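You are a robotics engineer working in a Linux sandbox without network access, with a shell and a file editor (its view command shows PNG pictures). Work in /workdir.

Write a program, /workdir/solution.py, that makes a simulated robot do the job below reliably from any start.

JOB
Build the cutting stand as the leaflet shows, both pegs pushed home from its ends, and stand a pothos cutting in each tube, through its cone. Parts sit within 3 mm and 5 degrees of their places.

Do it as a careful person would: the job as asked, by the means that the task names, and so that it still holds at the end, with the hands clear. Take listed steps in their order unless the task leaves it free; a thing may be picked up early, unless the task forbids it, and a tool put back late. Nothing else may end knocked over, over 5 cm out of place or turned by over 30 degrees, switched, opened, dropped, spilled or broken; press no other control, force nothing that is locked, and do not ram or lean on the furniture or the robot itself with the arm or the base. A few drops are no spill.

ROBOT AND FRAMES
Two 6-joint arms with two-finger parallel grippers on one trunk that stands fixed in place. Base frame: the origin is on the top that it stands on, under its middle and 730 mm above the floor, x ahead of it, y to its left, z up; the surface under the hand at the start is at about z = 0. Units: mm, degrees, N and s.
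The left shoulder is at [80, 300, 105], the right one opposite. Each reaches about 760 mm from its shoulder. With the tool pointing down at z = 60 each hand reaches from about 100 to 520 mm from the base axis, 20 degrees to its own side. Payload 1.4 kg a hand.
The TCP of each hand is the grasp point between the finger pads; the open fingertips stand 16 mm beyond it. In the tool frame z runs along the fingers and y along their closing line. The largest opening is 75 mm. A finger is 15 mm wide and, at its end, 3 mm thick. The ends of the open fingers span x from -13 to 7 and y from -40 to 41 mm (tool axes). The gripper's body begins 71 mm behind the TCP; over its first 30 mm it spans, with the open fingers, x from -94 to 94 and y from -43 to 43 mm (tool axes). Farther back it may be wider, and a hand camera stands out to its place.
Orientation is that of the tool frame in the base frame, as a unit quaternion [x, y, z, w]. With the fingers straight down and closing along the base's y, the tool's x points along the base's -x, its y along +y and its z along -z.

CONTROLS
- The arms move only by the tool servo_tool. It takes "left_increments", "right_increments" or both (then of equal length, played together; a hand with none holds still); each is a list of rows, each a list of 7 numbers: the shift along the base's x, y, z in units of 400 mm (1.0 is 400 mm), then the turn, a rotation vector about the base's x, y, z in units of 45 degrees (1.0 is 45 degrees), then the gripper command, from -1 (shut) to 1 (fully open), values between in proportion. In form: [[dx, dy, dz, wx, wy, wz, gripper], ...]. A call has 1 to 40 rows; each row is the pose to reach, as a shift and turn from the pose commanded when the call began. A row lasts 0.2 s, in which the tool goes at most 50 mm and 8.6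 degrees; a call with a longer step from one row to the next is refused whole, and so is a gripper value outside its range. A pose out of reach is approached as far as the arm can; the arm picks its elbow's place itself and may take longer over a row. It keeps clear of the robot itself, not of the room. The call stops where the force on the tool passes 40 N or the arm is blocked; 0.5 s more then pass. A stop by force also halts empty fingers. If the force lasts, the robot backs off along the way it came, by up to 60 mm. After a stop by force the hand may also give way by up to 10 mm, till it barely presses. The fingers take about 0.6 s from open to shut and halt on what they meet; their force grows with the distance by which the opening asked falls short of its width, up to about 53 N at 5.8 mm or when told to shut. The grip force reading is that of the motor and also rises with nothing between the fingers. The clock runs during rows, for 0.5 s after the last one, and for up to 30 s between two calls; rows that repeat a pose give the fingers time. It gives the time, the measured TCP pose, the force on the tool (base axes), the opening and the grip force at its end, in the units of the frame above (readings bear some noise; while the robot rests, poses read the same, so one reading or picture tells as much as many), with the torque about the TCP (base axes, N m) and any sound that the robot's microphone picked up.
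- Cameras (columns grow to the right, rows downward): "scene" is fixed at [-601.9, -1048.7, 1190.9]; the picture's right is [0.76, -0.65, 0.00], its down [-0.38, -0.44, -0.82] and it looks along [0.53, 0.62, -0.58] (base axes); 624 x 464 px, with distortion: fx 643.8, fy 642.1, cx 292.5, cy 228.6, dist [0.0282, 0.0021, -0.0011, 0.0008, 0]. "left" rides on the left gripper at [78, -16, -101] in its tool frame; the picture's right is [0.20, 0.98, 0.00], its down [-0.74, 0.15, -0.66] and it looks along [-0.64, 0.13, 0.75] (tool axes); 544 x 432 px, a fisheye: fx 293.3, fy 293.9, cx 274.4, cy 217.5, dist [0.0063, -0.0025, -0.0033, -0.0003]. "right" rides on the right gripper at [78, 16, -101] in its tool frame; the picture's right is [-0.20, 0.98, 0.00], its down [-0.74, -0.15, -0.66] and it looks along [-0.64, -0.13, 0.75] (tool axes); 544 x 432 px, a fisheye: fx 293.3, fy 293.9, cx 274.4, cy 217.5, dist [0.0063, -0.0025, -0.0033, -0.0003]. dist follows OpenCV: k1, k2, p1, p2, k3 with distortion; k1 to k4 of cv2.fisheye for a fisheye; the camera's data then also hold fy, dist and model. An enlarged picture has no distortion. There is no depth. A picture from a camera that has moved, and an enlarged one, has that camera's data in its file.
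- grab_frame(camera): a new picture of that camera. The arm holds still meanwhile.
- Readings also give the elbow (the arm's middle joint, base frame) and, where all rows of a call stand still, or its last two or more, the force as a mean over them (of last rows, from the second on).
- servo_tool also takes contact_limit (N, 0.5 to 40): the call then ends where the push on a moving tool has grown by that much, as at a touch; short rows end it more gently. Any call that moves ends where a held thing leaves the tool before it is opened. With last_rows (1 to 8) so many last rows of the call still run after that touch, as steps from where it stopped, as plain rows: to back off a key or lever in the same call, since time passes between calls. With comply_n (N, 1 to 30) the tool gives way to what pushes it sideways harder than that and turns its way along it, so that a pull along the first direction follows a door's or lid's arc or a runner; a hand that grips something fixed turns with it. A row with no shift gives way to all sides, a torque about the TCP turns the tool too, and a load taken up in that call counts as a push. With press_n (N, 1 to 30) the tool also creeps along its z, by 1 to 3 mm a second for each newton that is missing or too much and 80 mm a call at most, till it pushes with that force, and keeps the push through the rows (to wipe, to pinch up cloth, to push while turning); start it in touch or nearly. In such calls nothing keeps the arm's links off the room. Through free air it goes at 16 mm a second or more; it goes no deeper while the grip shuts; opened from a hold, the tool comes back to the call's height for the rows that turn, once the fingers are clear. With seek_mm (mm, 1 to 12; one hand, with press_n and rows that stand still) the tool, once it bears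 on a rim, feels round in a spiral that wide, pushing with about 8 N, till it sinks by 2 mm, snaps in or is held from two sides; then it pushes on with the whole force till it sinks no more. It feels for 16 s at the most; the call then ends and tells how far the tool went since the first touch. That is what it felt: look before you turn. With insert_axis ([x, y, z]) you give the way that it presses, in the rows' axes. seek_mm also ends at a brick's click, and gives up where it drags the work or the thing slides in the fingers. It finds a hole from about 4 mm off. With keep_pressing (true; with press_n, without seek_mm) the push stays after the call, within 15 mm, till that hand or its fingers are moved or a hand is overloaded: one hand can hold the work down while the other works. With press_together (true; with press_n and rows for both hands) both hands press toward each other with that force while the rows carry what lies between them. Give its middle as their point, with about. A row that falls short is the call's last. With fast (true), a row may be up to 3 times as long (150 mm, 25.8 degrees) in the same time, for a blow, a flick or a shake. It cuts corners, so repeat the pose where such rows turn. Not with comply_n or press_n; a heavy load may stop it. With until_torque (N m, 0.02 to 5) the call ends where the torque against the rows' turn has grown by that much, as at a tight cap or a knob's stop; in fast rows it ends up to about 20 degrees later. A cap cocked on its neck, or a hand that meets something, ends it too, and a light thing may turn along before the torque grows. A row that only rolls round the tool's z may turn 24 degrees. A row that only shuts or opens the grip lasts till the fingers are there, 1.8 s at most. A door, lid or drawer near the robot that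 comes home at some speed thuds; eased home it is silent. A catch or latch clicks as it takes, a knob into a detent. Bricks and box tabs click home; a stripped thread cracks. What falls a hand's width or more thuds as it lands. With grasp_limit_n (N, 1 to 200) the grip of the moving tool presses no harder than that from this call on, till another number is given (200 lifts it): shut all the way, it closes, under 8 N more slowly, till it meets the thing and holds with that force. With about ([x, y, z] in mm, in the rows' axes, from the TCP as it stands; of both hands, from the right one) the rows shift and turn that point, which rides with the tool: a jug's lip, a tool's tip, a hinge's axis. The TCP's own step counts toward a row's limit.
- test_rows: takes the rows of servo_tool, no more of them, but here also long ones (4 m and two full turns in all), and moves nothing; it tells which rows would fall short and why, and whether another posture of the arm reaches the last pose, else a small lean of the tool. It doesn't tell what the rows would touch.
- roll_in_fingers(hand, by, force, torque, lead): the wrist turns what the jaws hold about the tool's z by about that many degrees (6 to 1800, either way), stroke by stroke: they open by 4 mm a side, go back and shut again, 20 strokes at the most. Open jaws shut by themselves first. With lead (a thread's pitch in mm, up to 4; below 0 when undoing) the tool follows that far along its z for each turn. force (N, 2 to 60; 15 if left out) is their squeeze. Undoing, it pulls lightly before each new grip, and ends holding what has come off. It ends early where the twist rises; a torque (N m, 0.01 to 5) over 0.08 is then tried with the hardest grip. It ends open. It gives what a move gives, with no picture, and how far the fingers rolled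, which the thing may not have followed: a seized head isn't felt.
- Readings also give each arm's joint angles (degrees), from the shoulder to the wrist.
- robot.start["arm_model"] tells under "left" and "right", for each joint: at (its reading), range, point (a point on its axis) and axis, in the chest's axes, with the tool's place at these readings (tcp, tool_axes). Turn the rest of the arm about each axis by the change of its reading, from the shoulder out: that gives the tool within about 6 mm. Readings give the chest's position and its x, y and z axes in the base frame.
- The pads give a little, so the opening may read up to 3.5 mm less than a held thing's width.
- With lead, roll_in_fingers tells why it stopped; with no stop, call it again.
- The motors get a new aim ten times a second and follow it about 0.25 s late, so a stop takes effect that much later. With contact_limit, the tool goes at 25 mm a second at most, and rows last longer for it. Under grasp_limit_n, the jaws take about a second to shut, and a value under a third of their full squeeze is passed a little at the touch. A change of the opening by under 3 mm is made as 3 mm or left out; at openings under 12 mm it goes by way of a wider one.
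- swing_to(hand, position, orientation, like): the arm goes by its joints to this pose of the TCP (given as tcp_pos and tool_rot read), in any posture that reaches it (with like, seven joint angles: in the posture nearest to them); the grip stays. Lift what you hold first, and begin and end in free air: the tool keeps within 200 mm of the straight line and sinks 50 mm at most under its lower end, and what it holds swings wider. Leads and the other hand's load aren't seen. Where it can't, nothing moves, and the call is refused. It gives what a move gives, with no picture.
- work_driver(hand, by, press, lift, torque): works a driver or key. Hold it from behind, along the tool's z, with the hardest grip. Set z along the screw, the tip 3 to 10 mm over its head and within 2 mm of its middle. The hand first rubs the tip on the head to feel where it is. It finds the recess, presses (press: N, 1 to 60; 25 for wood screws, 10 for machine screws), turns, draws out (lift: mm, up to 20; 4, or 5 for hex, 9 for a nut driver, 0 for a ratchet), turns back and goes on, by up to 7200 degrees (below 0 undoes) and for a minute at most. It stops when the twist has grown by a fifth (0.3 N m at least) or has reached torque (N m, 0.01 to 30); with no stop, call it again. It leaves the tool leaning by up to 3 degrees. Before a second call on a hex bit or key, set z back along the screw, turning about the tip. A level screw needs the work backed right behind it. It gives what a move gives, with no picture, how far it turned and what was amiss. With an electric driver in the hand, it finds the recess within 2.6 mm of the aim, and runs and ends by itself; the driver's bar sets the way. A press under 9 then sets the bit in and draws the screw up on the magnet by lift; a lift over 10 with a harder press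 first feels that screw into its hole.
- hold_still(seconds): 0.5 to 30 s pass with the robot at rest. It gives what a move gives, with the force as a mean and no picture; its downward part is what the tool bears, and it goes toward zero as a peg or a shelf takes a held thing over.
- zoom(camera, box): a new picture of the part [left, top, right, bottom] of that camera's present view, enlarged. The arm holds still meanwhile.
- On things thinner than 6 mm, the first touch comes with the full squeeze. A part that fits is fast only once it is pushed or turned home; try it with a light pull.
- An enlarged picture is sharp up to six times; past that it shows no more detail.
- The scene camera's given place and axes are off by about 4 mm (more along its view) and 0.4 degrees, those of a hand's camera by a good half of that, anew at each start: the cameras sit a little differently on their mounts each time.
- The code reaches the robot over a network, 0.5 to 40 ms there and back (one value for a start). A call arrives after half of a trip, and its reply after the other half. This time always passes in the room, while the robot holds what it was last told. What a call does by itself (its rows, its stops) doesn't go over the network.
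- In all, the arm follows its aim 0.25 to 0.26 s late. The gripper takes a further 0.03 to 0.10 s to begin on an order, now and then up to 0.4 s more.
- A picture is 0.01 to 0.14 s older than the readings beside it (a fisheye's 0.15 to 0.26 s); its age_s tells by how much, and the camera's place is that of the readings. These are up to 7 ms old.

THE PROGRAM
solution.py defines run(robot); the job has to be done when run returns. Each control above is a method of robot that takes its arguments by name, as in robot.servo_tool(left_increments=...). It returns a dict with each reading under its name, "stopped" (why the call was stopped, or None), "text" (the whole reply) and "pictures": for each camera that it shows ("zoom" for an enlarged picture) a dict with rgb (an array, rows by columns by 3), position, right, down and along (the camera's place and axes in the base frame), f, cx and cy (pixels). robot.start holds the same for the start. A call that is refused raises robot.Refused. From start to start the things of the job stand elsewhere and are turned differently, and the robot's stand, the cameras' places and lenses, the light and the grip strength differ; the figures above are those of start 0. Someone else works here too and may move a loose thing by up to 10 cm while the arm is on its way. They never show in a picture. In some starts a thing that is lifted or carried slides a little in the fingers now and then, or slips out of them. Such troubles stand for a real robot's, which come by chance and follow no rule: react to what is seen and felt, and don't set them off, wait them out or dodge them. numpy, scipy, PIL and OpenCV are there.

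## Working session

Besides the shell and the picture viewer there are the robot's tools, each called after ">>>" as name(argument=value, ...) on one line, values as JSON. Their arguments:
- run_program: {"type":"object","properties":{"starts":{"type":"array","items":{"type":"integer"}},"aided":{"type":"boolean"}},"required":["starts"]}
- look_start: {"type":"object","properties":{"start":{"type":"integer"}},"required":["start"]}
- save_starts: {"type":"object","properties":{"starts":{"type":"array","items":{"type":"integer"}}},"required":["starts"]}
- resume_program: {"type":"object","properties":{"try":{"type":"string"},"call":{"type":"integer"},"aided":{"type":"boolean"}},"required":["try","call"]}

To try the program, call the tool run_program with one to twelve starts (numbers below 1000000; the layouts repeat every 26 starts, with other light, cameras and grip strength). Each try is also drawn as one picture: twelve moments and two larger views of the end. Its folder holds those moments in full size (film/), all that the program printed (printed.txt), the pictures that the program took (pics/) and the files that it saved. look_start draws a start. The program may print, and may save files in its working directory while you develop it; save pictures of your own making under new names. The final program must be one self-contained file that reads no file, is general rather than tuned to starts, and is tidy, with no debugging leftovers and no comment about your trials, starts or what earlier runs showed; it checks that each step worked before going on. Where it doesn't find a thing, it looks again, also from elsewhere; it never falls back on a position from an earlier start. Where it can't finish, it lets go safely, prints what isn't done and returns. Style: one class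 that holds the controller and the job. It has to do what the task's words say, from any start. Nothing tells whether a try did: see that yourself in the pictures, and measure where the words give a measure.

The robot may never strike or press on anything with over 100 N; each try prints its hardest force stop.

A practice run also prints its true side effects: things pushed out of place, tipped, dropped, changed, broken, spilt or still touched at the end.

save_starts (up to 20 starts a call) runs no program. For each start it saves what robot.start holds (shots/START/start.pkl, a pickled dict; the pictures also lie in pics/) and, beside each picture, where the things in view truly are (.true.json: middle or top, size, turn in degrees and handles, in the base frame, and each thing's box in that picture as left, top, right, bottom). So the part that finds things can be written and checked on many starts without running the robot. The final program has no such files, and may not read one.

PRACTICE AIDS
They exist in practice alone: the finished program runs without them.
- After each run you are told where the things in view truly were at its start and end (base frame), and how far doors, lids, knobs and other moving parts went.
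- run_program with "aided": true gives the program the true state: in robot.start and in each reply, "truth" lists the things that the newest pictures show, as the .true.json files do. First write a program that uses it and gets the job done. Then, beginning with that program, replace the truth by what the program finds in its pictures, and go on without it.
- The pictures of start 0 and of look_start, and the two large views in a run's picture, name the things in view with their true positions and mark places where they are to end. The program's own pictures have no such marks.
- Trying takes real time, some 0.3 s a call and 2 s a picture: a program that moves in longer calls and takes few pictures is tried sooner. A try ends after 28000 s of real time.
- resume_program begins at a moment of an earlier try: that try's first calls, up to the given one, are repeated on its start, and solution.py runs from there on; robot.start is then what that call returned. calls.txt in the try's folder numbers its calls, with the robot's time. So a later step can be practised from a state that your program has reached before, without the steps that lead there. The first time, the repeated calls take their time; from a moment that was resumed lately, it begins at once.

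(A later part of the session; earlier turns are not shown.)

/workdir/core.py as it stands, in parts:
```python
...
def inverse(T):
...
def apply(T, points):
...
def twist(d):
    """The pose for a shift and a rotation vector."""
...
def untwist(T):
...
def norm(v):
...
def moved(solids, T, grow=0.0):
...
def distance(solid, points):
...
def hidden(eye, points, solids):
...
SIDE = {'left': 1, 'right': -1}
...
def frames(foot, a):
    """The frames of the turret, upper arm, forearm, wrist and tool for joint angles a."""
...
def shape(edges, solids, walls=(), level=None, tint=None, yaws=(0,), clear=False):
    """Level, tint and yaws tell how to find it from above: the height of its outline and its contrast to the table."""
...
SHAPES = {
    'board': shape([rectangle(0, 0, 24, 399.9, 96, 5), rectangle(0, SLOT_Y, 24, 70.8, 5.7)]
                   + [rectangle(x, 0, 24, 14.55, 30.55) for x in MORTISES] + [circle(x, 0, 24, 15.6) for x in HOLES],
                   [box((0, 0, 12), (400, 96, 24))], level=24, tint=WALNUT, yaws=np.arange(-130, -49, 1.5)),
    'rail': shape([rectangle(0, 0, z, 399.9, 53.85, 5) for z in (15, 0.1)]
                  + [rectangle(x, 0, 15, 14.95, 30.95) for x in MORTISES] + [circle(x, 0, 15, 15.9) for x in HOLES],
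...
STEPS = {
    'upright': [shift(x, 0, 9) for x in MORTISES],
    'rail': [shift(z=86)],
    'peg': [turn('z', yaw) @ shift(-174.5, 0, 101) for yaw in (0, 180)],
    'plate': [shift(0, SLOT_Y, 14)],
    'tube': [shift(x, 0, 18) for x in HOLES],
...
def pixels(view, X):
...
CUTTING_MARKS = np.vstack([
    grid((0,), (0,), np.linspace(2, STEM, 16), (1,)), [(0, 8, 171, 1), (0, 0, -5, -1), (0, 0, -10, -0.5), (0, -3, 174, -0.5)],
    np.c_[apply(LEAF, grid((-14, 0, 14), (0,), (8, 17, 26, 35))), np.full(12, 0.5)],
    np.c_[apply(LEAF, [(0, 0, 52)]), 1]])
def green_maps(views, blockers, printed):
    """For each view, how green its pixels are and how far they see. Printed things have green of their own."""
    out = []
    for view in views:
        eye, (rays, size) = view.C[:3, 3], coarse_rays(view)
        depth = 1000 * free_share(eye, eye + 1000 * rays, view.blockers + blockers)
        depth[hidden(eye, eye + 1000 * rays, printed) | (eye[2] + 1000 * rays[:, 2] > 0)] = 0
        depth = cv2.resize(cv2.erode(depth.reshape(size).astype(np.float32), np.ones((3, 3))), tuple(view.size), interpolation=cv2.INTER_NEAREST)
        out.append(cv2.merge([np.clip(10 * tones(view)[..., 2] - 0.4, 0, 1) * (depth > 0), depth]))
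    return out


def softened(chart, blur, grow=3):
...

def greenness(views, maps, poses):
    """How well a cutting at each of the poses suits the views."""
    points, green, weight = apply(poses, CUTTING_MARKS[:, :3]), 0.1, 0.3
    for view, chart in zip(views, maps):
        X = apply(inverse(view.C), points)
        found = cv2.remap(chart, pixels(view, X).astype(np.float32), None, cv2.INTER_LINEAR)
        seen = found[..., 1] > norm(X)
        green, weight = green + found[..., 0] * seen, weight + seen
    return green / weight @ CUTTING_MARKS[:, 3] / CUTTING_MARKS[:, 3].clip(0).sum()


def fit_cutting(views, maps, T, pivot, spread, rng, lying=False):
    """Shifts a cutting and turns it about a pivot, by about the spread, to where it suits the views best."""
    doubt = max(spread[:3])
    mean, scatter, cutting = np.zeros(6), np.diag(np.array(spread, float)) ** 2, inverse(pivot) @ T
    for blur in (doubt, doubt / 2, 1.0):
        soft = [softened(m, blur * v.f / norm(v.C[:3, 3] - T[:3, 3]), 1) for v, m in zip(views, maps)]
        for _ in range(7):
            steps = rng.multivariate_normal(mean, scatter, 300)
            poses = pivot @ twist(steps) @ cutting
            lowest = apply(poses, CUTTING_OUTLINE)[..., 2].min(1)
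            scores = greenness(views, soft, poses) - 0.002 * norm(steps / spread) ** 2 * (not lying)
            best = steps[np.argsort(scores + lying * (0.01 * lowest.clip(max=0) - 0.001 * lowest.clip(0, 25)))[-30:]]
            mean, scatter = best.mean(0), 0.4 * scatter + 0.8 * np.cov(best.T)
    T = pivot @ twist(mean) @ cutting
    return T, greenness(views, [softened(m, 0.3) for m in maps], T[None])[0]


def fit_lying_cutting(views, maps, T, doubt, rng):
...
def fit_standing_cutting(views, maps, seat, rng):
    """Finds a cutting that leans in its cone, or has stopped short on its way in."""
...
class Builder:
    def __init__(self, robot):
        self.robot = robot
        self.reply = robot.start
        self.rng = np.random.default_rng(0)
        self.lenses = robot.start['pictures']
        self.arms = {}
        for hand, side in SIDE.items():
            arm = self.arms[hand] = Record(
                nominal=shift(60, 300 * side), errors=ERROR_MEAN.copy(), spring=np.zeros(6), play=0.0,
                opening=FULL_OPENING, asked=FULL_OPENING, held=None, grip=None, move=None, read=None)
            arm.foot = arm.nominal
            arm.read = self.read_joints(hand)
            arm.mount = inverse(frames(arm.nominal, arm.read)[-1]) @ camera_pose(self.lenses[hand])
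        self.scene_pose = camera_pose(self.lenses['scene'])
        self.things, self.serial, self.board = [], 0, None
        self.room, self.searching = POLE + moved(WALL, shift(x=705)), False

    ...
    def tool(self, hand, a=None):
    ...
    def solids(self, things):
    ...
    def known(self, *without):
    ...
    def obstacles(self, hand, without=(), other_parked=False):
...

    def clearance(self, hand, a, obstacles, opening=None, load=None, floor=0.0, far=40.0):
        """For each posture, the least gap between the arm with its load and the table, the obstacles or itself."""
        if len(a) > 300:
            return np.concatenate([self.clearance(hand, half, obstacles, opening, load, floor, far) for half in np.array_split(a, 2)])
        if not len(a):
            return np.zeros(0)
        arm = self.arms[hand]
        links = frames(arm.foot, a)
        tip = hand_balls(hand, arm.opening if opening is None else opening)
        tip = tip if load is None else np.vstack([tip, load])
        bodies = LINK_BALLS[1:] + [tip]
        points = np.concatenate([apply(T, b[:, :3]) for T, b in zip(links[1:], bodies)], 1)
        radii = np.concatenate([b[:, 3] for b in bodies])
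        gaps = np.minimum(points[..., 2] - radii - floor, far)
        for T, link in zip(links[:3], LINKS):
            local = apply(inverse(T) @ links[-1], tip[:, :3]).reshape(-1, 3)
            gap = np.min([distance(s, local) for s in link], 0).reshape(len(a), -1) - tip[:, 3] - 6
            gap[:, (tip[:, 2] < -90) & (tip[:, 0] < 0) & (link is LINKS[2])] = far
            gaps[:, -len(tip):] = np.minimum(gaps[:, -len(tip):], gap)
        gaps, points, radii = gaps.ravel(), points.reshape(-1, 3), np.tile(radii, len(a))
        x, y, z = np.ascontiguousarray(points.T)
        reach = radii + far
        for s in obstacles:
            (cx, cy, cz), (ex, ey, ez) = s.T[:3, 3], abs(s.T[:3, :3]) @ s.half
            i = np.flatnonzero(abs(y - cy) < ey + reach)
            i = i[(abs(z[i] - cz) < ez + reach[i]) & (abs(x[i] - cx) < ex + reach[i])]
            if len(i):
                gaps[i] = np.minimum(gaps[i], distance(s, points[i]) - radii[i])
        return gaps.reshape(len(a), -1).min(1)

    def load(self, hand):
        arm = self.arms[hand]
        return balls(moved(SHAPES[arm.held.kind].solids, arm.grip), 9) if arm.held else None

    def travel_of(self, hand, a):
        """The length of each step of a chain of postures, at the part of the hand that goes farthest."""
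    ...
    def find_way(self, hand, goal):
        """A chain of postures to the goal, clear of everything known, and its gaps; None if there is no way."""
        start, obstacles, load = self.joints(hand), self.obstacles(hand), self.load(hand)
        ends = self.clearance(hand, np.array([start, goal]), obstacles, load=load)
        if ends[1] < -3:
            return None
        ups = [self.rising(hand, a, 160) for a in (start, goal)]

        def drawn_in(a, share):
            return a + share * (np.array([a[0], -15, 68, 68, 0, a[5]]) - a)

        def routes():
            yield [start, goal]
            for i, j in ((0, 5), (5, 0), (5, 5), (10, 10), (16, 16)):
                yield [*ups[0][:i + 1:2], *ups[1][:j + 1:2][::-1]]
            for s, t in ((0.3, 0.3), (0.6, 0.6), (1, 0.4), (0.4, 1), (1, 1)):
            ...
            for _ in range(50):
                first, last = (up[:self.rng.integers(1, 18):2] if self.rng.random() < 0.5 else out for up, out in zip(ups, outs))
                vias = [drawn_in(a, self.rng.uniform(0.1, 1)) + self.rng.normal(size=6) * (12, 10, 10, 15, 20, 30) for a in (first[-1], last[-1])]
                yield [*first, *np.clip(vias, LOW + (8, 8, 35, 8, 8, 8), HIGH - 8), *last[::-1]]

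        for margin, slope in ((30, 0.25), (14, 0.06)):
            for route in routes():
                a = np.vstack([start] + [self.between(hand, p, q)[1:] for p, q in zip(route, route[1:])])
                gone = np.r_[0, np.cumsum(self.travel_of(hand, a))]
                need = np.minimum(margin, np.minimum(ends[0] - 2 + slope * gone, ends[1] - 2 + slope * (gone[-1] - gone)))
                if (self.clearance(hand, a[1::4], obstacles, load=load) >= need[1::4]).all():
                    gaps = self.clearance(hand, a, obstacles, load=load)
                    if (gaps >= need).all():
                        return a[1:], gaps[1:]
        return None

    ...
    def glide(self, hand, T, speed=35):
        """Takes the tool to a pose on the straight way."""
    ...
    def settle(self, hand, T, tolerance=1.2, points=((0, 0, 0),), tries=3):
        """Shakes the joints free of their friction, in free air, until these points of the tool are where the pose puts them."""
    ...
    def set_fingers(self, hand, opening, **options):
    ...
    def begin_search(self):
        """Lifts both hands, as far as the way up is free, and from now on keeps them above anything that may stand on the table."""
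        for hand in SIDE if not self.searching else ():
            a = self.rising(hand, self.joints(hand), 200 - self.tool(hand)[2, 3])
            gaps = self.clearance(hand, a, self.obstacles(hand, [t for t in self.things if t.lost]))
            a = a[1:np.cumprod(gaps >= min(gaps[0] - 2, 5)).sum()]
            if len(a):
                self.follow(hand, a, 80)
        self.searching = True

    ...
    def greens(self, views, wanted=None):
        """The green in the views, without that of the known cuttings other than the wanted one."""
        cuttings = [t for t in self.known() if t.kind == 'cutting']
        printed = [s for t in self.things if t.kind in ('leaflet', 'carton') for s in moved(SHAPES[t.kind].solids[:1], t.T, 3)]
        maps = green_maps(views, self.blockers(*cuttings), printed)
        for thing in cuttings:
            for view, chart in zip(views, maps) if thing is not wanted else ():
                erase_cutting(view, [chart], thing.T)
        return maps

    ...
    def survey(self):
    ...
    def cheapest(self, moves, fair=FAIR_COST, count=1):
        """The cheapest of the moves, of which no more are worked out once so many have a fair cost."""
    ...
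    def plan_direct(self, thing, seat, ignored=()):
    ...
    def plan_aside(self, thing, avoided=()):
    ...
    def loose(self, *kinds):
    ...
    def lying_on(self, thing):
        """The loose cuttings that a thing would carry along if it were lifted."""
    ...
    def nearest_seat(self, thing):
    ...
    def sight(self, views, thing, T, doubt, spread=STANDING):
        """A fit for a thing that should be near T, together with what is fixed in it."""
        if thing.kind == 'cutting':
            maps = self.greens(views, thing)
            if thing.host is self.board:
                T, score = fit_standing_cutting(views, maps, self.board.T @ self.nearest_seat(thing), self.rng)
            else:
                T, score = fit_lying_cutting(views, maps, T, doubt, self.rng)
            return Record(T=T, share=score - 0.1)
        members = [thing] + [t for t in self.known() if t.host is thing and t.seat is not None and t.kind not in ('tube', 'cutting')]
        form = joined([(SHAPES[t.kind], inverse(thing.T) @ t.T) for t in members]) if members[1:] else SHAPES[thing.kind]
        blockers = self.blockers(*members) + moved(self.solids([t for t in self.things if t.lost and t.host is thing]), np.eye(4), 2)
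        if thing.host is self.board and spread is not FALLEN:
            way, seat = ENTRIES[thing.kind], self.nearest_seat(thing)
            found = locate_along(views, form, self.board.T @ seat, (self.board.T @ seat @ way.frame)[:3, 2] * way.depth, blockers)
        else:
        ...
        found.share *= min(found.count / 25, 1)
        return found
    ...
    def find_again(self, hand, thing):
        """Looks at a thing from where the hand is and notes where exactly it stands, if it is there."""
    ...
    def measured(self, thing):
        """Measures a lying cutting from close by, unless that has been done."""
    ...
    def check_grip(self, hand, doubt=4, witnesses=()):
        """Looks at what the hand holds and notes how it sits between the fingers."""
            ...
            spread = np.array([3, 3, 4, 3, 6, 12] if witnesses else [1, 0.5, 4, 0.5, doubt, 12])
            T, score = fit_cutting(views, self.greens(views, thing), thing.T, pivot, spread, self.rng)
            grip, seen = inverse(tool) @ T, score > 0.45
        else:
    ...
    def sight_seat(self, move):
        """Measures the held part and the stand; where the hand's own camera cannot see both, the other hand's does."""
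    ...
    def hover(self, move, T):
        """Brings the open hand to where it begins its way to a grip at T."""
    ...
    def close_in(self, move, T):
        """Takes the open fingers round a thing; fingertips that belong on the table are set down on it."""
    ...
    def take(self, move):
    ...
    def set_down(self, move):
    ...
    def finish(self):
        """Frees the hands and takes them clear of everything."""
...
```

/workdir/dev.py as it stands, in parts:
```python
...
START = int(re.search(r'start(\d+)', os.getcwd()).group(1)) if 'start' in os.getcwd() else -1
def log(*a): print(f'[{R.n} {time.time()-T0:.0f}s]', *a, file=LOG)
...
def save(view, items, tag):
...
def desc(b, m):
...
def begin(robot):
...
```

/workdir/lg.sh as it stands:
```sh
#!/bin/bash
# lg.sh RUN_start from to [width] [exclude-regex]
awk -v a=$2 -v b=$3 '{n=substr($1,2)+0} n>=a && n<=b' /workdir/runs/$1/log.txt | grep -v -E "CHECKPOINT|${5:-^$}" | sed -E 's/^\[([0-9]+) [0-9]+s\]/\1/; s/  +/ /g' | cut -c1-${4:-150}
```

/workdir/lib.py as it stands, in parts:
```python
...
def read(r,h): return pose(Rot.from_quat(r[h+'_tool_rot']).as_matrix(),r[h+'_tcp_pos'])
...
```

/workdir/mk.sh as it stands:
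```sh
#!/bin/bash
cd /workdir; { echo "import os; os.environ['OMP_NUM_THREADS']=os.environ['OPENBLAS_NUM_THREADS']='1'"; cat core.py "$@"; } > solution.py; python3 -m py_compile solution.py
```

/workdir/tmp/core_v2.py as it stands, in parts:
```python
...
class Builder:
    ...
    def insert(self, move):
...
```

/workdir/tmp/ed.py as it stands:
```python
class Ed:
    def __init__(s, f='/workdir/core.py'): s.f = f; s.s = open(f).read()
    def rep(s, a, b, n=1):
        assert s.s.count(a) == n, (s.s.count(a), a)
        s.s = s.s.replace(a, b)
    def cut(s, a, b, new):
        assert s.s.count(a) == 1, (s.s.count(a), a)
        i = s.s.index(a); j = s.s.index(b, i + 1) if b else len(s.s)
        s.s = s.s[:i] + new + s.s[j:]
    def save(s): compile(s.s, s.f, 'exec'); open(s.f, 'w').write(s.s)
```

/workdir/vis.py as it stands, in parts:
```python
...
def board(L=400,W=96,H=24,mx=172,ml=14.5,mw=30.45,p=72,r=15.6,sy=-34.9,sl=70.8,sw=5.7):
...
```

```bash
cd /workdir; python3 -c "import numpy; print(numpy.__version__)"; cat sheet.py; cat tmp/ds.py; grep -E "===|FAILED|REFUSED|REPLY" runs/026_start56/log.txt | awk '{n=substr($1,2)+0} n>=700' | cut -c1-230 | head -40
```

```text
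2.3.5
import sys,glob,cv2,numpy as np
d=sorted(glob.glob(f'/workdir/runs/*{sys.argv[1]}'))[-1];size=int(sys.argv[2]);F=[]
for a in sys.argv[3:]:
    r=[int(x) for x in a.split('-')]
    for n in range(r[0],r[-1]+1): F+=glob.glob(f'{d}/v{n:03d}_*.jpg')
I=[cv2.resize(cv2.imread(f),(size,size),interpolation=cv2.INTER_AREA) for f in F];c=min(len(I),1650//size)
while len(I)%c: I.append(I[0]*0)
cv2.imwrite('/workdir/tmp/o.png',np.vstack([np.hstack(I[i:i+c]) for i in range(0,len(I),c)]))
import sys,pickle,cv2,numpy as np,glob
sys.path.insert(0,'/workdir')
from core import *
np.set_printoptions(precision=2,suppress=True,linewidth=170)
def load(n,run=None):
    f=sorted(glob.glob(f'/workdir/runs/{run or "*"}_start{n}/data.pkl'))[-1]
    d=pickle.load(open(f,'rb'));V=[]
    for t,v in d['views']:
        rgb=cv2.imdecode(v['rgb'],1)
        w=make_view(dict(rgb=rgb,f=v['f'],cx=v['centre'][0],cy=v['centre'][1]),v['C'],v['blockers']);w.tag=t;w.rgb=rgb;V.append(w)
    d['views']=V
    t=[t for t in d['truth'] if 'board' in t['name']][0]
    d['fix']=d['board']@inverse(flat(*t['centre'][:2],t['yaw']))
    for t in d['truth']: t['T']=d['fix']@flat(*t['centre'][:2],t['yaw'])
    return d
def sheet(ims,cols=6,size=320,name='/workdir/tmp/o.png'):
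    ims=[cv2.resize(i,(size,size),interpolation=cv2.INTER_AREA) for i in ims]
    while len(ims)%cols: ims.append(ims[0]*0)
    cv2.imwrite(name,np.vstack([np.hstack(ims[i:i+cols]) for i in range(0,len(ims),cols)])[...,::-1])
def upright(v):
    "picture turned so that up is up"
    u=v.C[2,:2];k=int(np.round(np.arctan2(u[0],-u[1])/np.pi*2))%4
    return np.ascontiguousarray(np.rot90(v.rgb,k))
def draw(v,form,T,blockers=(),col=(255,0,0),im=None,gap=5):
    im=v.rgb.copy() if im is None else im
    for p in visible_edges(v,form,T,blockers,gap)[1]: cv2.circle(im,(int(p[0]*16+.5),int(p[1]*16+.5)),10,col,-1,cv2.LINE_AA,4)
    return im
def rect(v,T,ur,vr,s=6,g=10):
    "plane z=0 of T; u right, v up"
    u=np.arange(ur[0],ur[1],1/s);w=np.arange(vr[1],vr[0],-1/s)
    P=np.stack(list(np.meshgrid(u,w))+[np.zeros((len(w),len(u)))],-1)
    im=sample(v.rgb,pixels(v,apply(inverse(v.C)@T,P))).copy()
    im=(255*(im/255.)**0.7).astype(np.uint8)
    if g:
        o=im.copy()
        for x in np.arange(np.ceil(ur[0]/g)*g,ur[1],g):
            o[:,int((x-ur[0])*s+.5)]=(0,255,255);cv2.putText(im,str(int(x)),(int((x-ur[0])*s)+2,12),0,.4,(255,255,0))
        for y in np.arange(np.floor(vr[1]/g)*g,vr[0],-g):
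            o[min(int((vr[1]-y)*s+.5),len(o)-1)]=(0,255,255);cv2.putText(im,str(int(y)),(2,int((vr[1]-y)*s)-2),0,.4,(255,255,0))
        im=cv2.addWeighted(im,.7,o,.3,0)
    return im
def cuboid(c,s,trim=1.5):
    c,h=np.array(c,float),np.array(s)/2;out=[]
    for k in range(3):
        for p in grid(*[(0,) if j==k else(-1,1) for j in range(3)]):
            e=np.eye(3)[k];out.append(line(c+(p-e)*h,c+(p+e)*h,trim))
    return np.vstack(out)
from scipy.spatial import cKDTree
def pfit(V,Ts,fn,p,ps,cam=(1.5,1.5,1.5,.3,.3,.3),reaches=(10,8,6,4,4,3,3,2,2),blockers=()):
    p0=p=np.array(p,float);ps=np.array(ps,float);n=len(p);Ts=list(Ts);T0=list(Ts)
    for reach in reaches:
        f=fn(p);fs=[fn(p+1e-4*e) for e in np.eye(n)];A=[];B=[];W=[]
        for k,(v,T) in enumerate(zip(V,Ts)):
            pts,uv,nr,J=visible_edges(v,f,T,blockers,3)
            if not len(pts): continue
            eye=apply(inverse(T),v.C[:3,3]);o=outline(f,eye)[:,:3];i=cKDTree(o).query(pts)[1]
            D=[]
            for g in fs:
                o2=outline(g,eye)[:,:3];j=cKDTree(o2).query(pts)[1];dd=(o2[j]-pts)/1e-4;dd[norm(dd)>10]=0;D.append((dd*J[:,:3]).sum(1))
            off,cl=nearest_edges(v,uv,nr,reach);M=np.zeros((len(pts),n+6*len(V)));M[:,:n]=np.array(D).T;M[:,n+6*k:n+6*k+6]=J
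            A.append(M);B.append(off);W.append(cl)
        A,B,W=np.vstack(A),np.hstack(B),np.hstack(W);pr=1/np.r_[ps,np.tile(cam,len(V))]**2*4;x=np.zeros(len(pr))
        st=np.r_[p-p0,np.hstack([untwist(inverse(a)@b) for a,b in zip(T0,Ts)])]
        for sc in(.6,.36,.24):
            w=W/(1+((B-A@x)/max(sc*reach,.6))**2)**2;H=A.T@(A*w[:,None])+np.diag(pr);x=np.linalg.solve(H,A.T@(w*B)-pr*st)
        p=p+x[:n];Ts=[T@twist(x[n+6*k:n+6*k+6]) for k,T in enumerate(Ts)]
    print('p',p,'\nsd',np.sqrt(np.diag(np.linalg.inv(H))[:n])*2,'share',((abs(B-A@x)<1)&(W>0)).mean())
    return p,Ts
def unkeep(f):
    tag,n,V,args=pickle.load(open(f,'rb'))
    for v in V:
        v.rgb=cv2.imdecode(v.image,1);v.image=v.rgb.astype(np.uint16)*64
    return V,args
[725 1754s] === take cutting20 (245.8,167.8,3.4 yaw 102.5 tilt 84.2) left[0] cost 3.2 seat 36 tcp [ -4.  -0. 142.] lean 90 a [ 11. -22. 146.  57.  -6. -91.]
[736 1776s] REPLY servo_tool tcp [230.0, 312.7, 22.5] [168.6, -592.1, 398.0] {'grasp_limit_n': 200} stopped in row 4 (left hand): the held thing left the tool; the commanded pose is now the measured one ['stopped in row 4 (left ha
[736 1776s] === TROUBLE the left arm was stopped: stopped in row 4 (left hand): the held thing left the tool; the commanded pose is now the measured one ['take', 'take', 'g', 'set_fingers', 'command']
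[787 1870s] find_lost === cutting20 loose host None (55.3,417.2,5.1 yaw 50.7 tilt 90.9)
[788 1873s] === take cutting23 (484.8,61.8,2.7 yaw 57.9 tilt 79.1) left[1] cost 8.5 RELAY (195.1,-159.9,5.0 yaw 177.3 tilt 90.0) tcp [-13.   8. 164.] lean 60 a [-54.  18. 144. -21. -64.  45.]
[800 1902s] REPLY servo_tool tcp [364.7, 158.7, 41.0] [171.8, -595.9, 392.3] {'grasp_limit_n': 200} stopped in row 1 (left hand): the held thing left the tool; the commanded pose is now the measured one ['stopped in row 1 (left ha
[800 1902s] === TROUBLE the left arm was stopped: stopped in row 1 (left hand): the held thing left the tool; the commanded pose is now the measured one ['take', 'take', 'g', 'set_fingers', 'command']
[851 1998s] find_lost === cutting23 loose host None (232.0,155.2,5.4 yaw 95.2 tilt 91.0)
[876 2034s] === take cutting21 (244.9,358.5,2.9 yaw -118.5 tilt 80.0) left[0] cost 2.9 seat -36 tcp [ -2.  -3. 142.] lean 90 a [-15.   5. 123.  38.  -9.  25.]
[890 2062s] === TROUBLE the fingers missed the cutting ['take', 'take']
[904 2082s] find_lost === cutting21 loose host None (246.4,359.2,2.7 yaw -120.3 tilt 78.6)
[905 2084s] === take cutting23 (232.0,155.2,5.4 yaw 95.2 tilt 91.0) left[0] cost 7.4 seat 108 tcp [-11.   8. 130.] lean 90 a [-21.  28.  97.  58.   1. -25.]
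[923 2120s] === TROUBLE the fingers missed the cutting ['take', 'take']
[937 2140s] find_lost === cutting23 loose host None (232.1,155.7,5.7 yaw 94.6 tilt 91.1)
[938 2143s] === take cutting21 (246.4,359.2,2.7 yaw -120.3 tilt 78.6) left[0] cost 3.8 seat -36 tcp [ -4.  -8. 144.] lean 75 a [-17.  16. 109.  54. -15.  19.]
[979 2245s] mount === cutting21 LOST host board (394.7,-66.1,23.1 yaw -111.2 tilt 0.1)
[1004 2290s] find_lost === board1 loose host None (394.6,-103.9,0.0 yaw -90.5 tilt 0.0)
[1189 2541s] === TROUBLE the cutting cannot be found ['g', 'find_lost']
[1381 2809s] === TROUBLE no hand can look at that place ['g', 'find_lost', 'search', 'search', 'look_closely', 'close_views']
[1580 3108s] === TROUBLE the cutting cannot be found ['g', 'find_lost']
[1789 3379s] === TROUBLE the cutting cannot be found ['g', 'find_lost']
[1989 3637s] === TROUBLE the cutting cannot be found ['g', 'find_lost']
[2183 3895s] === TROUBLE the cutting cannot be found ['g', 'find_lost']
[2380 4158s] === TROUBLE the cutting cannot be found ['g', 'find_lost']
[2577 4429s] === TROUBLE the cutting cannot be found ['g', 'find_lost']
[2770 4703s] === TROUBLE the cutting cannot be found ['g', 'find_lost']
[2967 5002s] === TROUBLE the cutting cannot be found ['g', 'find_lost']
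[3164 5295s] === TROUBLE the cutting cannot be found ['g', 'find_lost']
[3165 5302s] === END ['cutting'] sim 6760.2 cpu 444.831103737
```

```bash
cd /workdir; ./lg.sh 026_start56 712 900 130 "settle" | head -70
```

```text
713 fit_cutting 4 pic 120 score 0.90 [ 0.4 3.4 -1.4 0.8 1.1 2.1] (484.8,61.8,0.1 yaw 57.9 tilt 79.1)
725 fit_cutting 4 pic 124 score 0.91 [-1.2 2.7 -0.2 0.1 -1. -6.9] (245.8,167.8,3.4 yaw 102.5 tilt 84.2)
725 === take cutting20 (245.8,167.8,3.4 yaw 102.5 tilt 84.2) left[0] cost 3.2 seat 36 tcp [ -4. -0. 142.] lean 90 a [ 11. -22. 146
726 set_fingers left 22 -> 21.8 force 0.1
729 fit_cutting 6 pic 125 score 0.93 [ 0. -0.5 -0.2 -0.1 0.3 1.2] (246.4,167.7,3.8 yaw 114.7 tilt 84.6)
736 REPLY servo_tool tcp [230.0, 312.7, 22.5] [168.6, -592.1, 398.0] {'grasp_limit_n': 200} stopped in row 4 (left hand): the held
736 === TROUBLE the left arm was stopped: stopped in row 4 (left hand): the held thing left the tool; the commanded pose is now th
750 fit_cutting 4 pic 129 score 0.19 [ 6. 14.3 4.2 -4.1 2.2 24.1] (237.4,170.6,0.0 yaw -172.1 tilt 85.9)
773 search k130 7 (array([ 8., 36.]), array([379.1, 510.7]))
773 fit_cutting 7 pic 131 score 0.76 [ 1.1 -2.1 -9.8 4.9 -0.9 11.6] (61.9,418.3,0.0 yaw 50.3 tilt 88.8)
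773 fit_cutting 7 pic 132 score 0.76 [ 0. -1.3 7.1 -2. -0.5 11.2] (62.0,418.2,0.0 yaw 50.4 tilt 88.6)
773 fit_cutting 7 pic 133 score 0.76 [ -1. -0.7 -0.3 -1.8 0.2 -18.6] (61.9,418.3,0.0 yaw 50.4 tilt 88.7)
787 fit_cutting 4 pic 137 score 0.89 [-2.6 0.3 -4.5 3.1 0.3 -5.1] (55.3,417.2,4.2 yaw 50.7 tilt 90.9)
787 find_lost === cutting20 loose host None (55.3,417.2,5.1 yaw 50.7 tilt 90.9)
788 === take cutting23 (484.8,61.8,2.7 yaw 57.9 tilt 79.1) left[1] cost 8.5 RELAY (195.1,-159.9,5.0 yaw 177.3 tilt 90.0) tcp [-13.
789 set_fingers left 15 -> 15.5 force 0.1
792 fit_cutting 6 pic 138 score 0.91 [ 2.3 1.2 -0.3 -0.5 1.2 7.8] (485.1,61.8,1.9 yaw 59.6 tilt 80.3)
800 REPLY servo_tool tcp [364.7, 158.7, 41.0] [171.8, -595.9, 392.3] {'grasp_limit_n': 200} stopped in row 1 (left hand): the held
800 === TROUBLE the left arm was stopped: stopped in row 1 (left hand): the held thing left the tool; the commanded pose is now th
815 fit_cutting 4 pic 142 score 0.22 [ 2. 20.6 7.7 18.8 9.2 99.3] (452.4,45.0,3.2 yaw -148.8 tilt 90.7)
838 search k143 7 (array([156., -72.]), array([617.7, 334.4]))
838 fit_cutting 7 pic 144 score 0.96 [-1.1 -0.9 0.2 1. 0.9 7.4] (232.8,155.5,5.3 yaw 95.8 tilt 91.3)
838 fit_cutting 7 pic 145 score 0.96 [ 0.5 2. -0.1 1.5 0.5 7.3] (232.7,155.5,5.4 yaw 95.8 tilt 91.3)
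838 fit_cutting 7 pic 146 score 0.96 [ -1.4 -0.1 0.3 2.4 -0.8 -22.8] (232.8,155.6,5.3 yaw 95.7 tilt 91.2)
851 fit_cutting 4 pic 150 score 0.95 [ 1.1 -1.5 -0.7 -0. -0.4 0.5] (232.0,155.2,4.1 yaw 95.2 tilt 91.0)
851 find_lost === cutting23 loose host None (232.0,155.2,5.4 yaw 95.2 tilt 91.0)
864 fit_cutting 4 pic 154 score 0.89 [ -0. 0.6 0.1 -0.6 -1. -21.4] (710.3,344.2,1.5 yaw -151.6 tilt 83.7)
876 fit_cutting 4 pic 158 score 0.94 [ -5.7 19.2 -4. -2.2 -5. -40.9] (244.9,358.5,2.9 yaw -118.5 tilt 80.0)
876 === take cutting21 (244.9,358.5,2.9 yaw -118.5 tilt 80.0) left[0] cost 2.9 seat -36 tcp [ -2. -3. 142.] lean 90 a [-15. 5. 123
877 set_fingers left 22 -> 21.8 force 0.0
880 fit_cutting 6 pic 159 score 0.94 [-0.1 -0.1 0.1 -0. -0. -0.7] (244.9,358.4,3.0 yaw -118.7 tilt 80.0)
886 set_fingers left 4.5 -> 4.3 force 3.4
888 set_fingers left 22 -> 22.3 force 0.0
890 === TROUBLE the fingers missed the cutting ['take', 'take']
```

```bash
cd /workdir; ./lg.sh 026_start56 938 1005 130 "settle" | head -60; python3 sheet.py 026_start56 400 174-187
```

```text
938 === take cutting21 (246.4,359.2,2.7 yaw -120.3 tilt 78.6) left[0] cost 3.8 seat -36 tcp [ -4. -8. 144.] lean 75 a [-17. 16. 10
939 set_fingers left 22 -> 22.1 force 0.0
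942 fit_cutting 6 pic 169 score 0.94 [ 1.9 1.9 -0.6 0. 0.2 2.2] (246.3,359.3,0.2 yaw -119.9 tilt 78.7)
950 set_fingers left 4.5 -> 4.9 force 1.5
952 fit_cutting 1 pic 170 score 0.48 [ 0. -0. 0. -0. -0.1 -2. ] (245.4,358.6,32.6 yaw -121.4 tilt 78.9)
955 fit_cutting 1 pic 171 score 0.31 [ 0. 0. 0. 0. 0. -0.] (395.3,-68.6,152.0 yaw -113.1 tilt 0.1)
956 fit_cutting 1 pic 172 score 0.31 [ 0. 0. 0. -0. -0. 0.] (395.3,-68.6,152.0 yaw -113.0 tilt 0.1)
967 locate stand 3 pic 175 share 0.64 n 1051 moved [-1.2 -0.4 0. 0.1 0.1 -0.3] (394.3,-102.1,0.0 yaw -90.7 tilt 0.1)
967 fit_cutting 3 pic 178 score 0.68 [ 7.4 5.3 2.4 -0.6 2.8 -31.8] (395.2,-66.1,153.4 yaw -144.7 tilt 2.9)
972 left_to_go 2.9 [ 0.7 -0.2 2.9 0.1 0. -33.7] F [-0.2, 0.6, 1.5] w 4.7
973 left_to_go 0.8 [ 0.8 -1.4 0.8 -0. 0. -34.2] F [0.0, 0.4, -0.6] w 4.7
975 fit_cutting 1 pic 179 score 0.31 [ 0. -0. 0. 0. -0. -0.] (395.0,-67.4,25.3 yaw -145.3 tilt 0.2)
975 left_to_go 2.2 [ 1.2 0.3 2.2 0.2 -0.1 -34.1] F [-0.2, 0.2, -0.6] w 4.7
977 set_fingers left 22 -> 21.8 force 0.1
979 mount === cutting21 LOST host board (394.7,-66.1,23.1 yaw -111.2 tilt 0.1)
993 locate stand 4 pic 183 share 0.55 n 2135 moved [ 1.9 0.4 0.2 -0.1 0.1 0.2] (394.7,-104.0,0.2 yaw -90.5 tilt 0.1)
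993 fit_cutting 4 pic 187 score 0.55 [ 2.6 -2. -2.7 -0.6 -0.6 -0.1] (402.5,-68.4,20.5 yaw -85.3 tilt 2.6)
993 fit_cutting 4 pic 191 score 0.55 [ 0.6 2.8 -2.4 2.6 -2.3 0.1] (400.8,-67.8,20.8 yaw -86.5 tilt 2.0)
993 fit_cutting 4 pic 195 score 0.55 [-0.6 3.2 -2.4 2.9 -0.2 1.3] (400.8,-67.9,20.8 yaw -88.9 tilt 2.0)
1004 locate stand 3 pic 198 share 0.77 n 2288 moved [-0.1 -0. -0.2 0. -0.1 0. ] (394.6,-103.9,0.0 yaw -90.5 tilt 0.0)
1004 find_lost === board1 loose host None (394.6,-103.9,0.0 yaw -90.5 tilt 0.0)
```

View /workdir/tmp/o.png

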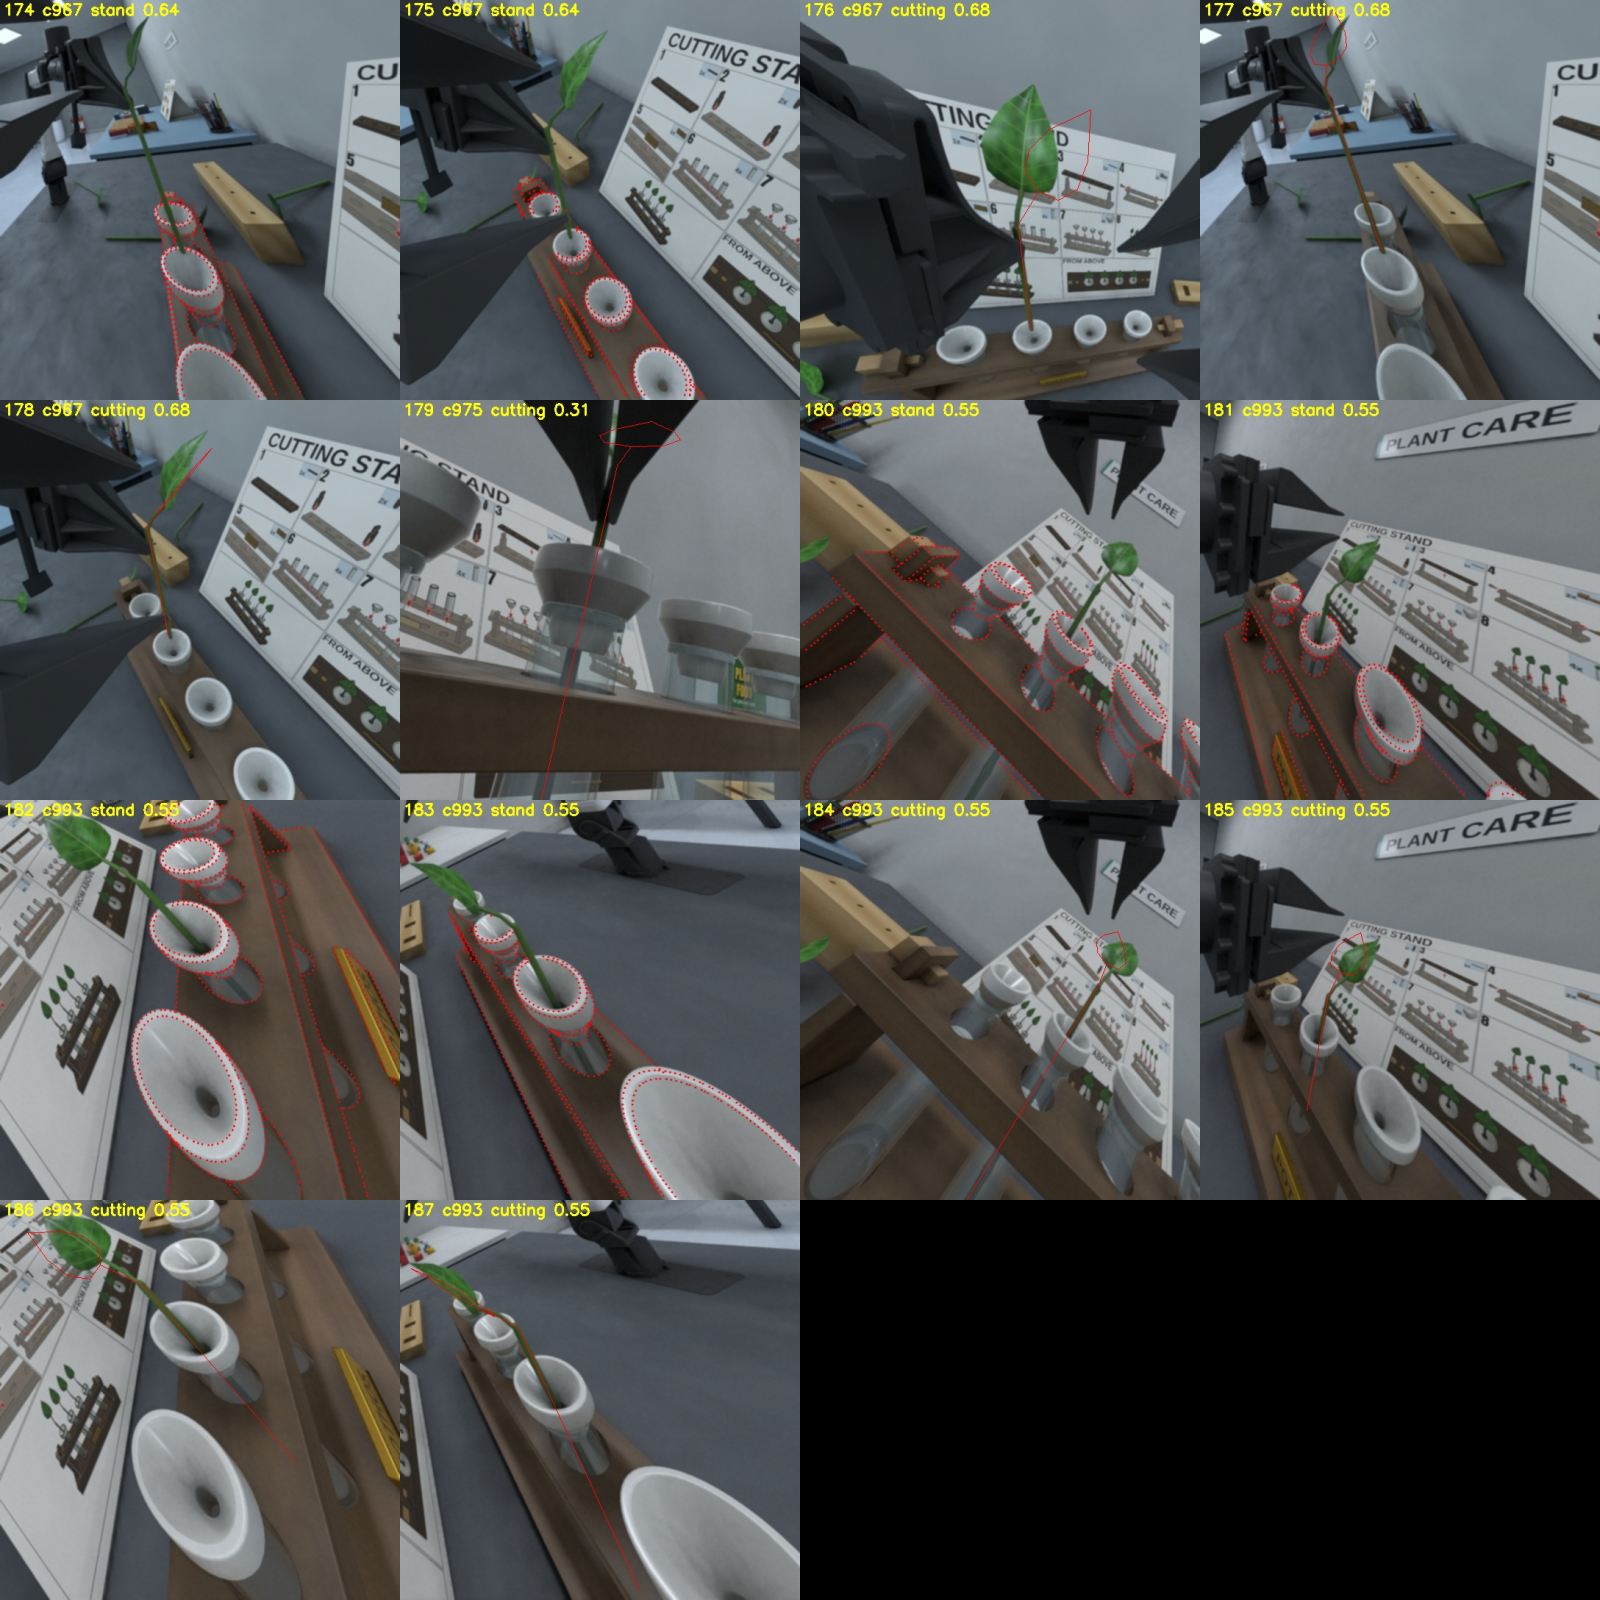

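```bash
cd /workdir; cp core.py tmp/core_v3.py; cat > tmp/e3.py <<'EOF'
import sys; sys.path.insert(0,'/workdir/tmp')
from ed import Ed
e=Ed()
e.cut('''    def clearance(self, hand, a, obstacles, opening=None''','''        arm = self.arms[hand]
        links = frames(arm.foot, a)
        tip = hand_balls''','''    def clearance(self, *arguments, **options):
        return self.gaps(*arguments, **options).min(1)

    def gaps(self, hand, a, obstacles, opening=None, load=None, floor=0.0, far=40.0):
        """For each posture, the gaps between the arm with its load and each obstacle; the last one is to the table and itself."""
        if len(a) > 300:
            return np.concatenate([self.gaps(hand, half, obstacles, opening, load, floor, far) for half in np.array_split(a, 2)])
        out = np.full((len(a), len(obstacles) + 1), float(far))
        if not len(a):
            return out
''')
e.cut('''        gaps, points, radii = gaps.ravel(), points''','''    def load(self, hand):''','''        out[:, -1] = gaps.min(1)
        points, radii = points.reshape(-1, 3), np.tile(radii, len(a))
        x, y, z = np.ascontiguousarray(points.T)
        reach = radii + far
        for s, column in zip(obstacles, out.T):
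            (cx, cy, cz), (ex, ey, ez) = s.T[:3, 3], abs(s.T[:3, :3]) @ s.half
            i = np.flatnonzero(abs(y - cy) < ey + reach)
            i = i[(abs(z[i] - cz) < ez + reach[i]) & (abs(x[i] - cx) < ex + reach[i])]
            if len(i):
                np.minimum.at(column, i // gaps.shape[1], distance(s, points[i]) - radii[i])
        return out

''')
e.rep('''        ends = self.clearance(hand, np.array([start, goal]), obstacles, load=load)
        if ends[1] < -3:
            return None
''','''        ends = self.gaps(hand, np.array([start, goal]), obstacles, load=load)
        if ends[1].min() < -3:
            return None
        ends = np.minimum(ends, np.maximum(ends.min(1, keepdims=True), 4)) - 2
''')
e.cut('''                gone = np.r_[0, np.cumsum(self.travel_of(hand, a))]
                need''','''        return None

    # ------------------------------------------------------------ moving''','''                gone = np.r_[0, np.cumsum(self.travel_of(hand, a))][:, None]
                need = np.minimum(margin, np.minimum(ends[0] + slope * gone, ends[1] + slope * (gone[-1] - gone)))
                if (self.gaps(hand, a[1::4], obstacles, load=load) >= need[1::4]).all():
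                    gaps = self.gaps(hand, a, obstacles, load=load)
                    if (gaps >= need).all():
                        return a[1:], gaps[1:].min(1)
''')
e.rep('''            gaps = self.clearance(hand, a, self.obstacles(hand, [t for t in self.things if t.lost]))
            a = a[1:np.cumprod(gaps >= min(gaps[0] - 2, 5)).sum()]''','''            gaps = self.gaps(hand, a, self.obstacles(hand, [t for t in self.things if t.lost]))
            a = a[1:np.cumprod((gaps >= np.minimum(gaps[0] - 2, 5)).all(1)).sum()]''')
# green maps
e.rep('''    """For each view, how green its pixels are and how far they see. Printed things have green of their own."""''',
'''    """For each view, how green its pixels are and how far they see. Printed things, and the room beyond the table, have green of their own."""''')
e.rep('''        depth[hidden(eye, eye + 1000 * rays, printed) | (eye[2] + 1000 * rays[:, 2] > 0)] = 0
''','''        if printed is not None:
            depth[hidden(eye, eye + 1000 * rays, printed) | (eye[2] + 1000 * rays[:, 2] > 0)] = 0
''')
e.cut('''def greenness(views, maps, poses):''','''def fit_cutting(''','''def green_marks(views, maps, poses):
    """For each mark of a cutting at each of the poses: how much green the views show there, and how many of them see it."""
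    points, green, count = apply(poses, CUTTING_MARKS[:, :3]), 0, 0
    for view, chart in zip(views, maps):
        X = apply(inverse(view.C), points)
        found = cv2.remap(chart, pixels(view, X).astype(np.float32), None, cv2.INTER_LINEAR)
        seen = found[..., 1] > norm(X)
        green, count = green + found[..., 0] * seen, count + seen
    return green, count


def greenness(views, maps, poses):
    """How well a cutting at each of the poses suits the views."""
    green, count = green_marks(views, maps, poses)
    return (green + 0.1) / (count + 0.3) @ CUTTING_MARKS[:, 3] / CUTTING_MARKS[:, 3].clip(0).sum()


def green_share(views, maps, T):
    """The share of a cutting's marks in sight that look green; less if few are in sight."""
    green, count = green_marks(views, [softened(m, 0.3) for m in maps], T[None])
    weight = CUTTING_MARKS[:, 3].clip(0)
    return float(green[0] @ weight / max(count[0] @ weight, 4))


''')
e.cut('''        cuttings = [t for t in self.known() if t.kind == 'cutting']
        printed''','''        for thing in cuttings:''','''        cuttings = [t for t in self.known() if t.kind == 'cutting']
        printed = [s for t in self.things if t.kind in ('leaflet', 'carton') for s in moved(SHAPES[t.kind].solids[:1], t.T, 3)]
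        blockers = self.blockers(*cuttings) + self.solids([t for t in self.known() if t.kind == 'tube'])
        maps = green_maps(views, blockers, None if wanted and wanted.T[2, 2] > 0.5 else printed)
''')
e.rep('''                T, score = fit_standing_cutting(views, maps, self.board.T @ self.nearest_seat(thing), self.rng)
            else:
                T, score = fit_lying_cutting(views, maps, T, doubt, self.rng)
            return Record(T=T, share=score - 0.1)''','''                T = fit_standing_cutting(views, maps, self.board.T @ self.nearest_seat(thing), self.rng)[0]
                return Record(T=T, share=green_share(views, maps, T) - 0.1)
            T, score = fit_lying_cutting(views, maps, T, doubt, self.rng)
            return Record(T=T, share=score - 0.1)''')
e.rep('''            T, score = fit_cutting(views, self.greens(views, thing), thing.T, pivot, spread, self.rng)
            grip, seen = inverse(tool) @ T, score > 0.45''','''            maps = self.greens(views, thing)
            T = fit_cutting(views, maps, thing.T, pivot, spread, self.rng)[0]
            grip, seen = inverse(tool) @ T, green_share(views, maps, T) > 0.6''')
e.save()
EOF
python3 tmp/e3.py; grep -n "def cut" -A8 tmp/ed.py; grep -n "def gaps" -B3 -A32 core.py | head -50
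cat >> dev.py <<'EOF'
_gs = green_share
def green_share(views, maps, T):
    r = _gs(views, maps, T); log('green_share', f'{r:.2f} marks', int(green_marks(views, maps, T[None])[1][0] @ CUTTING_MARKS[:, 3].clip(0))); return r
EOF
cat > dev_c.py <<'EOF'
SET = [(3.5, 200), (2.5, 200), (1.5, 200), (0, 200), (0, 5), (0, 10), (0, 20), (2.5, 6), (3.0, 200)]
def run(robot):
    b = begin(robot); b.survey(); b.searching = False
    ask, limit = SET[STARTS.index(START)]
    print('ask', ask, 'limit', limit)
    cmd = Builder.command
    def command(self, hand, aims, **o):
        try: cmd(self, hand, aims, **o)
        except RuntimeError as x:
            if 'left the tool' not in str(x): raise
            log('=== ALARM')
    Builder.command = command
    Builder.lose = lambda self, hand: None
    def rd(h): return f"{b.arms[h].opening}/{b.reply[h + '_finger_force']}"
    for h in SIDE:
        out = []
        for k in range(2):
            b.set_fingers(h, 22); b.set_fingers(h, ask, grasp_limit_n=limit); out.append(rd(h)); b.set_fingers(h, ask); out.append(rd(h))
        b.set_fingers(h, 75); log('=== free', h, out)
    done = 0
    for t in sorted(b.loose('cutting'), key=lambda t: t.T[0, 3]):
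        try:
            if b.lying_on(t): continue
            b.measured(t)
            m = b.cheapest(b.plan_direct(t, s) for s in STEPS['cutting'][1:3]) or b.plan_aside(t)
            if not m: log('=== no move'); continue
            h, arm = m.hand, b.arms[m.hand]
            log('=== take', t.serial, desc(b, m))
            b.hover(m, t.T @ m.grip); b.find_again(h, t); b.close_in(m, t.T @ m.grip)
            b.set_fingers(h, ask, grasp_limit_n=limit); out = [rd(h)]
            b.set_fingers(h, ask); out.append(rd(h))
            off = untwist(inverse(b.tool(h)) @ t.T @ m.grip) * (1, 0, 1, 0, 1, 0)
            arm.held, arm.move, arm.grip = t, m, twist(off) @ inverse(m.grip)
            t.host, t.views = None, None
            b.glide(h, m.take.stations[-1] @ inverse(m.take.stations[0]) @ b.tool(h)); out.append(rd(h))
            out.append(b.check_grip(h))
            if m.seat is not None:
                try: b.sight_seat(m); out.append('seen')
                except RuntimeError as x: out.append(str(x))
                out.append(rd(h))
                g = arm.grip; b.settle(h, b.tool(h), 0, tries=2); out.append(rd(h))
                try: b.sight_seat(m); out.append(str(untwist(inverse(g) @ arm.grip)))
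                except RuntimeError as x: out.append(str(x))
                arm.move = Record(**{**vars(m), 'leave': m.take, 'turn': np.eye(4), 'seat': None})
            b.set_down(arm.move); t.lost = False
            log('=== result', out); print(t.serial, t.T[:2, 3].round(), out[:4]); done += 1
            if done == 3: break
        except RuntimeError as x:
            log('=== TROUBLE', x); print(x); t.lost = False
            if any(a.held for a in b.arms.values()): break
    b.finish()
STARTS = [78, 81, 82, 83, 85, 86, 87, 90, 92]
EOF
./mk.sh dev.py dev_c.py; cd tmp; timeout 300 python3 pl.py 9 2>&1 | tail -8
```

```text
6:    def cut(s, a, b, new):
7-        assert s.s.count(a) == 1, (s.s.count(a), a)
8-        i = s.s.index(a); j = s.s.index(b, i + 1) if b else len(s.s)
9-        s.s = s.s[:i] + new + s.s[j:]
10-    def save(s): compile(s.s, s.f, 'exec'); open(s.f, 'w').write(s.s)
981-    def clearance(self, *arguments, **options):
982-        return self.gaps(*arguments, **options).min(1)
983-
984:    def gaps(self, hand, a, obstacles, opening=None, load=None, floor=0.0, far=40.0):
985-        """For each posture, the gaps between the arm with its load and each obstacle; the last one is to the table and itself."""
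986-        if len(a) > 300:
987-            return np.concatenate([self.gaps(hand, half, obstacles, opening, load, floor, far) for half in np.array_split(a, 2)])
988-        out = np.full((len(a), len(obstacles) + 1), float(far))
989-        if not len(a):
990-            return out
991-        arm = self.arms[hand]
992-        links = frames(arm.foot, a)
993-        tip = hand_balls(hand, arm.opening if opening is None else opening)
994-        tip = tip if load is None else np.vstack([tip, load])
995-        bodies = LINK_BALLS[1:] + [tip]
996-        points = np.concatenate([apply(T, b[:, :3]) for T, b in zip(links[1:], bodies)], 1)
997-        radii = np.concatenate([b[:, 3] for b in bodies])
998-        gaps = np.minimum(points[..., 2] - radii - floor, far)
999-        for T, link in zip(links[:3], LINKS):
1000-            local = apply(inverse(T) @ links[-1], tip[:, :3]).reshape(-1, 3)
1001-            gap = np.min([distance(s, local) for s in link], 0).reshape(len(a), -1) - tip[:, 3] - 6
1002-            gap[:, (tip[:, 2] < -90) & (tip[:, 0] < 0) & (link is LINKS[2])] = far
1003-            gaps[:, -len(tip):] = np.minimum(gaps[:, -len(tip):], gap)
1004-        out[:, -1] = gaps.min(1)
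1005-        points, radii = points.reshape(-1, 3), np.tile(radii, len(a))
1006-        x, y, z = np.ascontiguousarray(points.T)
1007-        reach = radii + far
1008-        for s, column in zip(obstacles, out.T):
1009-            (cx, cy, cz), (ex, ey, ez) = s.T[:3, 3], abs(s.T[:3, :3]) @ s.half
1010-            i = np.flatnonzero(abs(y - cy) < ey + reach)
1011-            i = i[(abs(z[i] - cz) < ez + reach[i]) & (abs(x[i] - cx) < ex + reach[i])]
1012-            if len(i):
1013-                np.minimum.at(column, i // gaps.shape[1], distance(s, points[i]) - radii[i])
1014-        return out
1015-
1016-    def load(self, hand):
9 peg15(498,472) l0 c9 L28>(283,-88) | cut22(371,185) l0 c4 L60>(385,463) | ok 15s worst 2s
```

```bash
cd /workdir; python3 - <<'EOF'
s=open('dev_c.py').read()
s=s.replace("""            log('=== ALARM')
""","""            log('=== ALARM', rd(hand)); aims = np.asarray(aims)
            i = abs(aims - self.arms[hand].read).max(1).argmin()
            if abs(aims[-1] - self.arms[hand].read).max() > 2: command(self, hand, aims[i:], **o)
""")
open('dev_c.py','w').write(s)
EOF
./mk.sh dev.py dev_c.py
```

```text
(no output)
```

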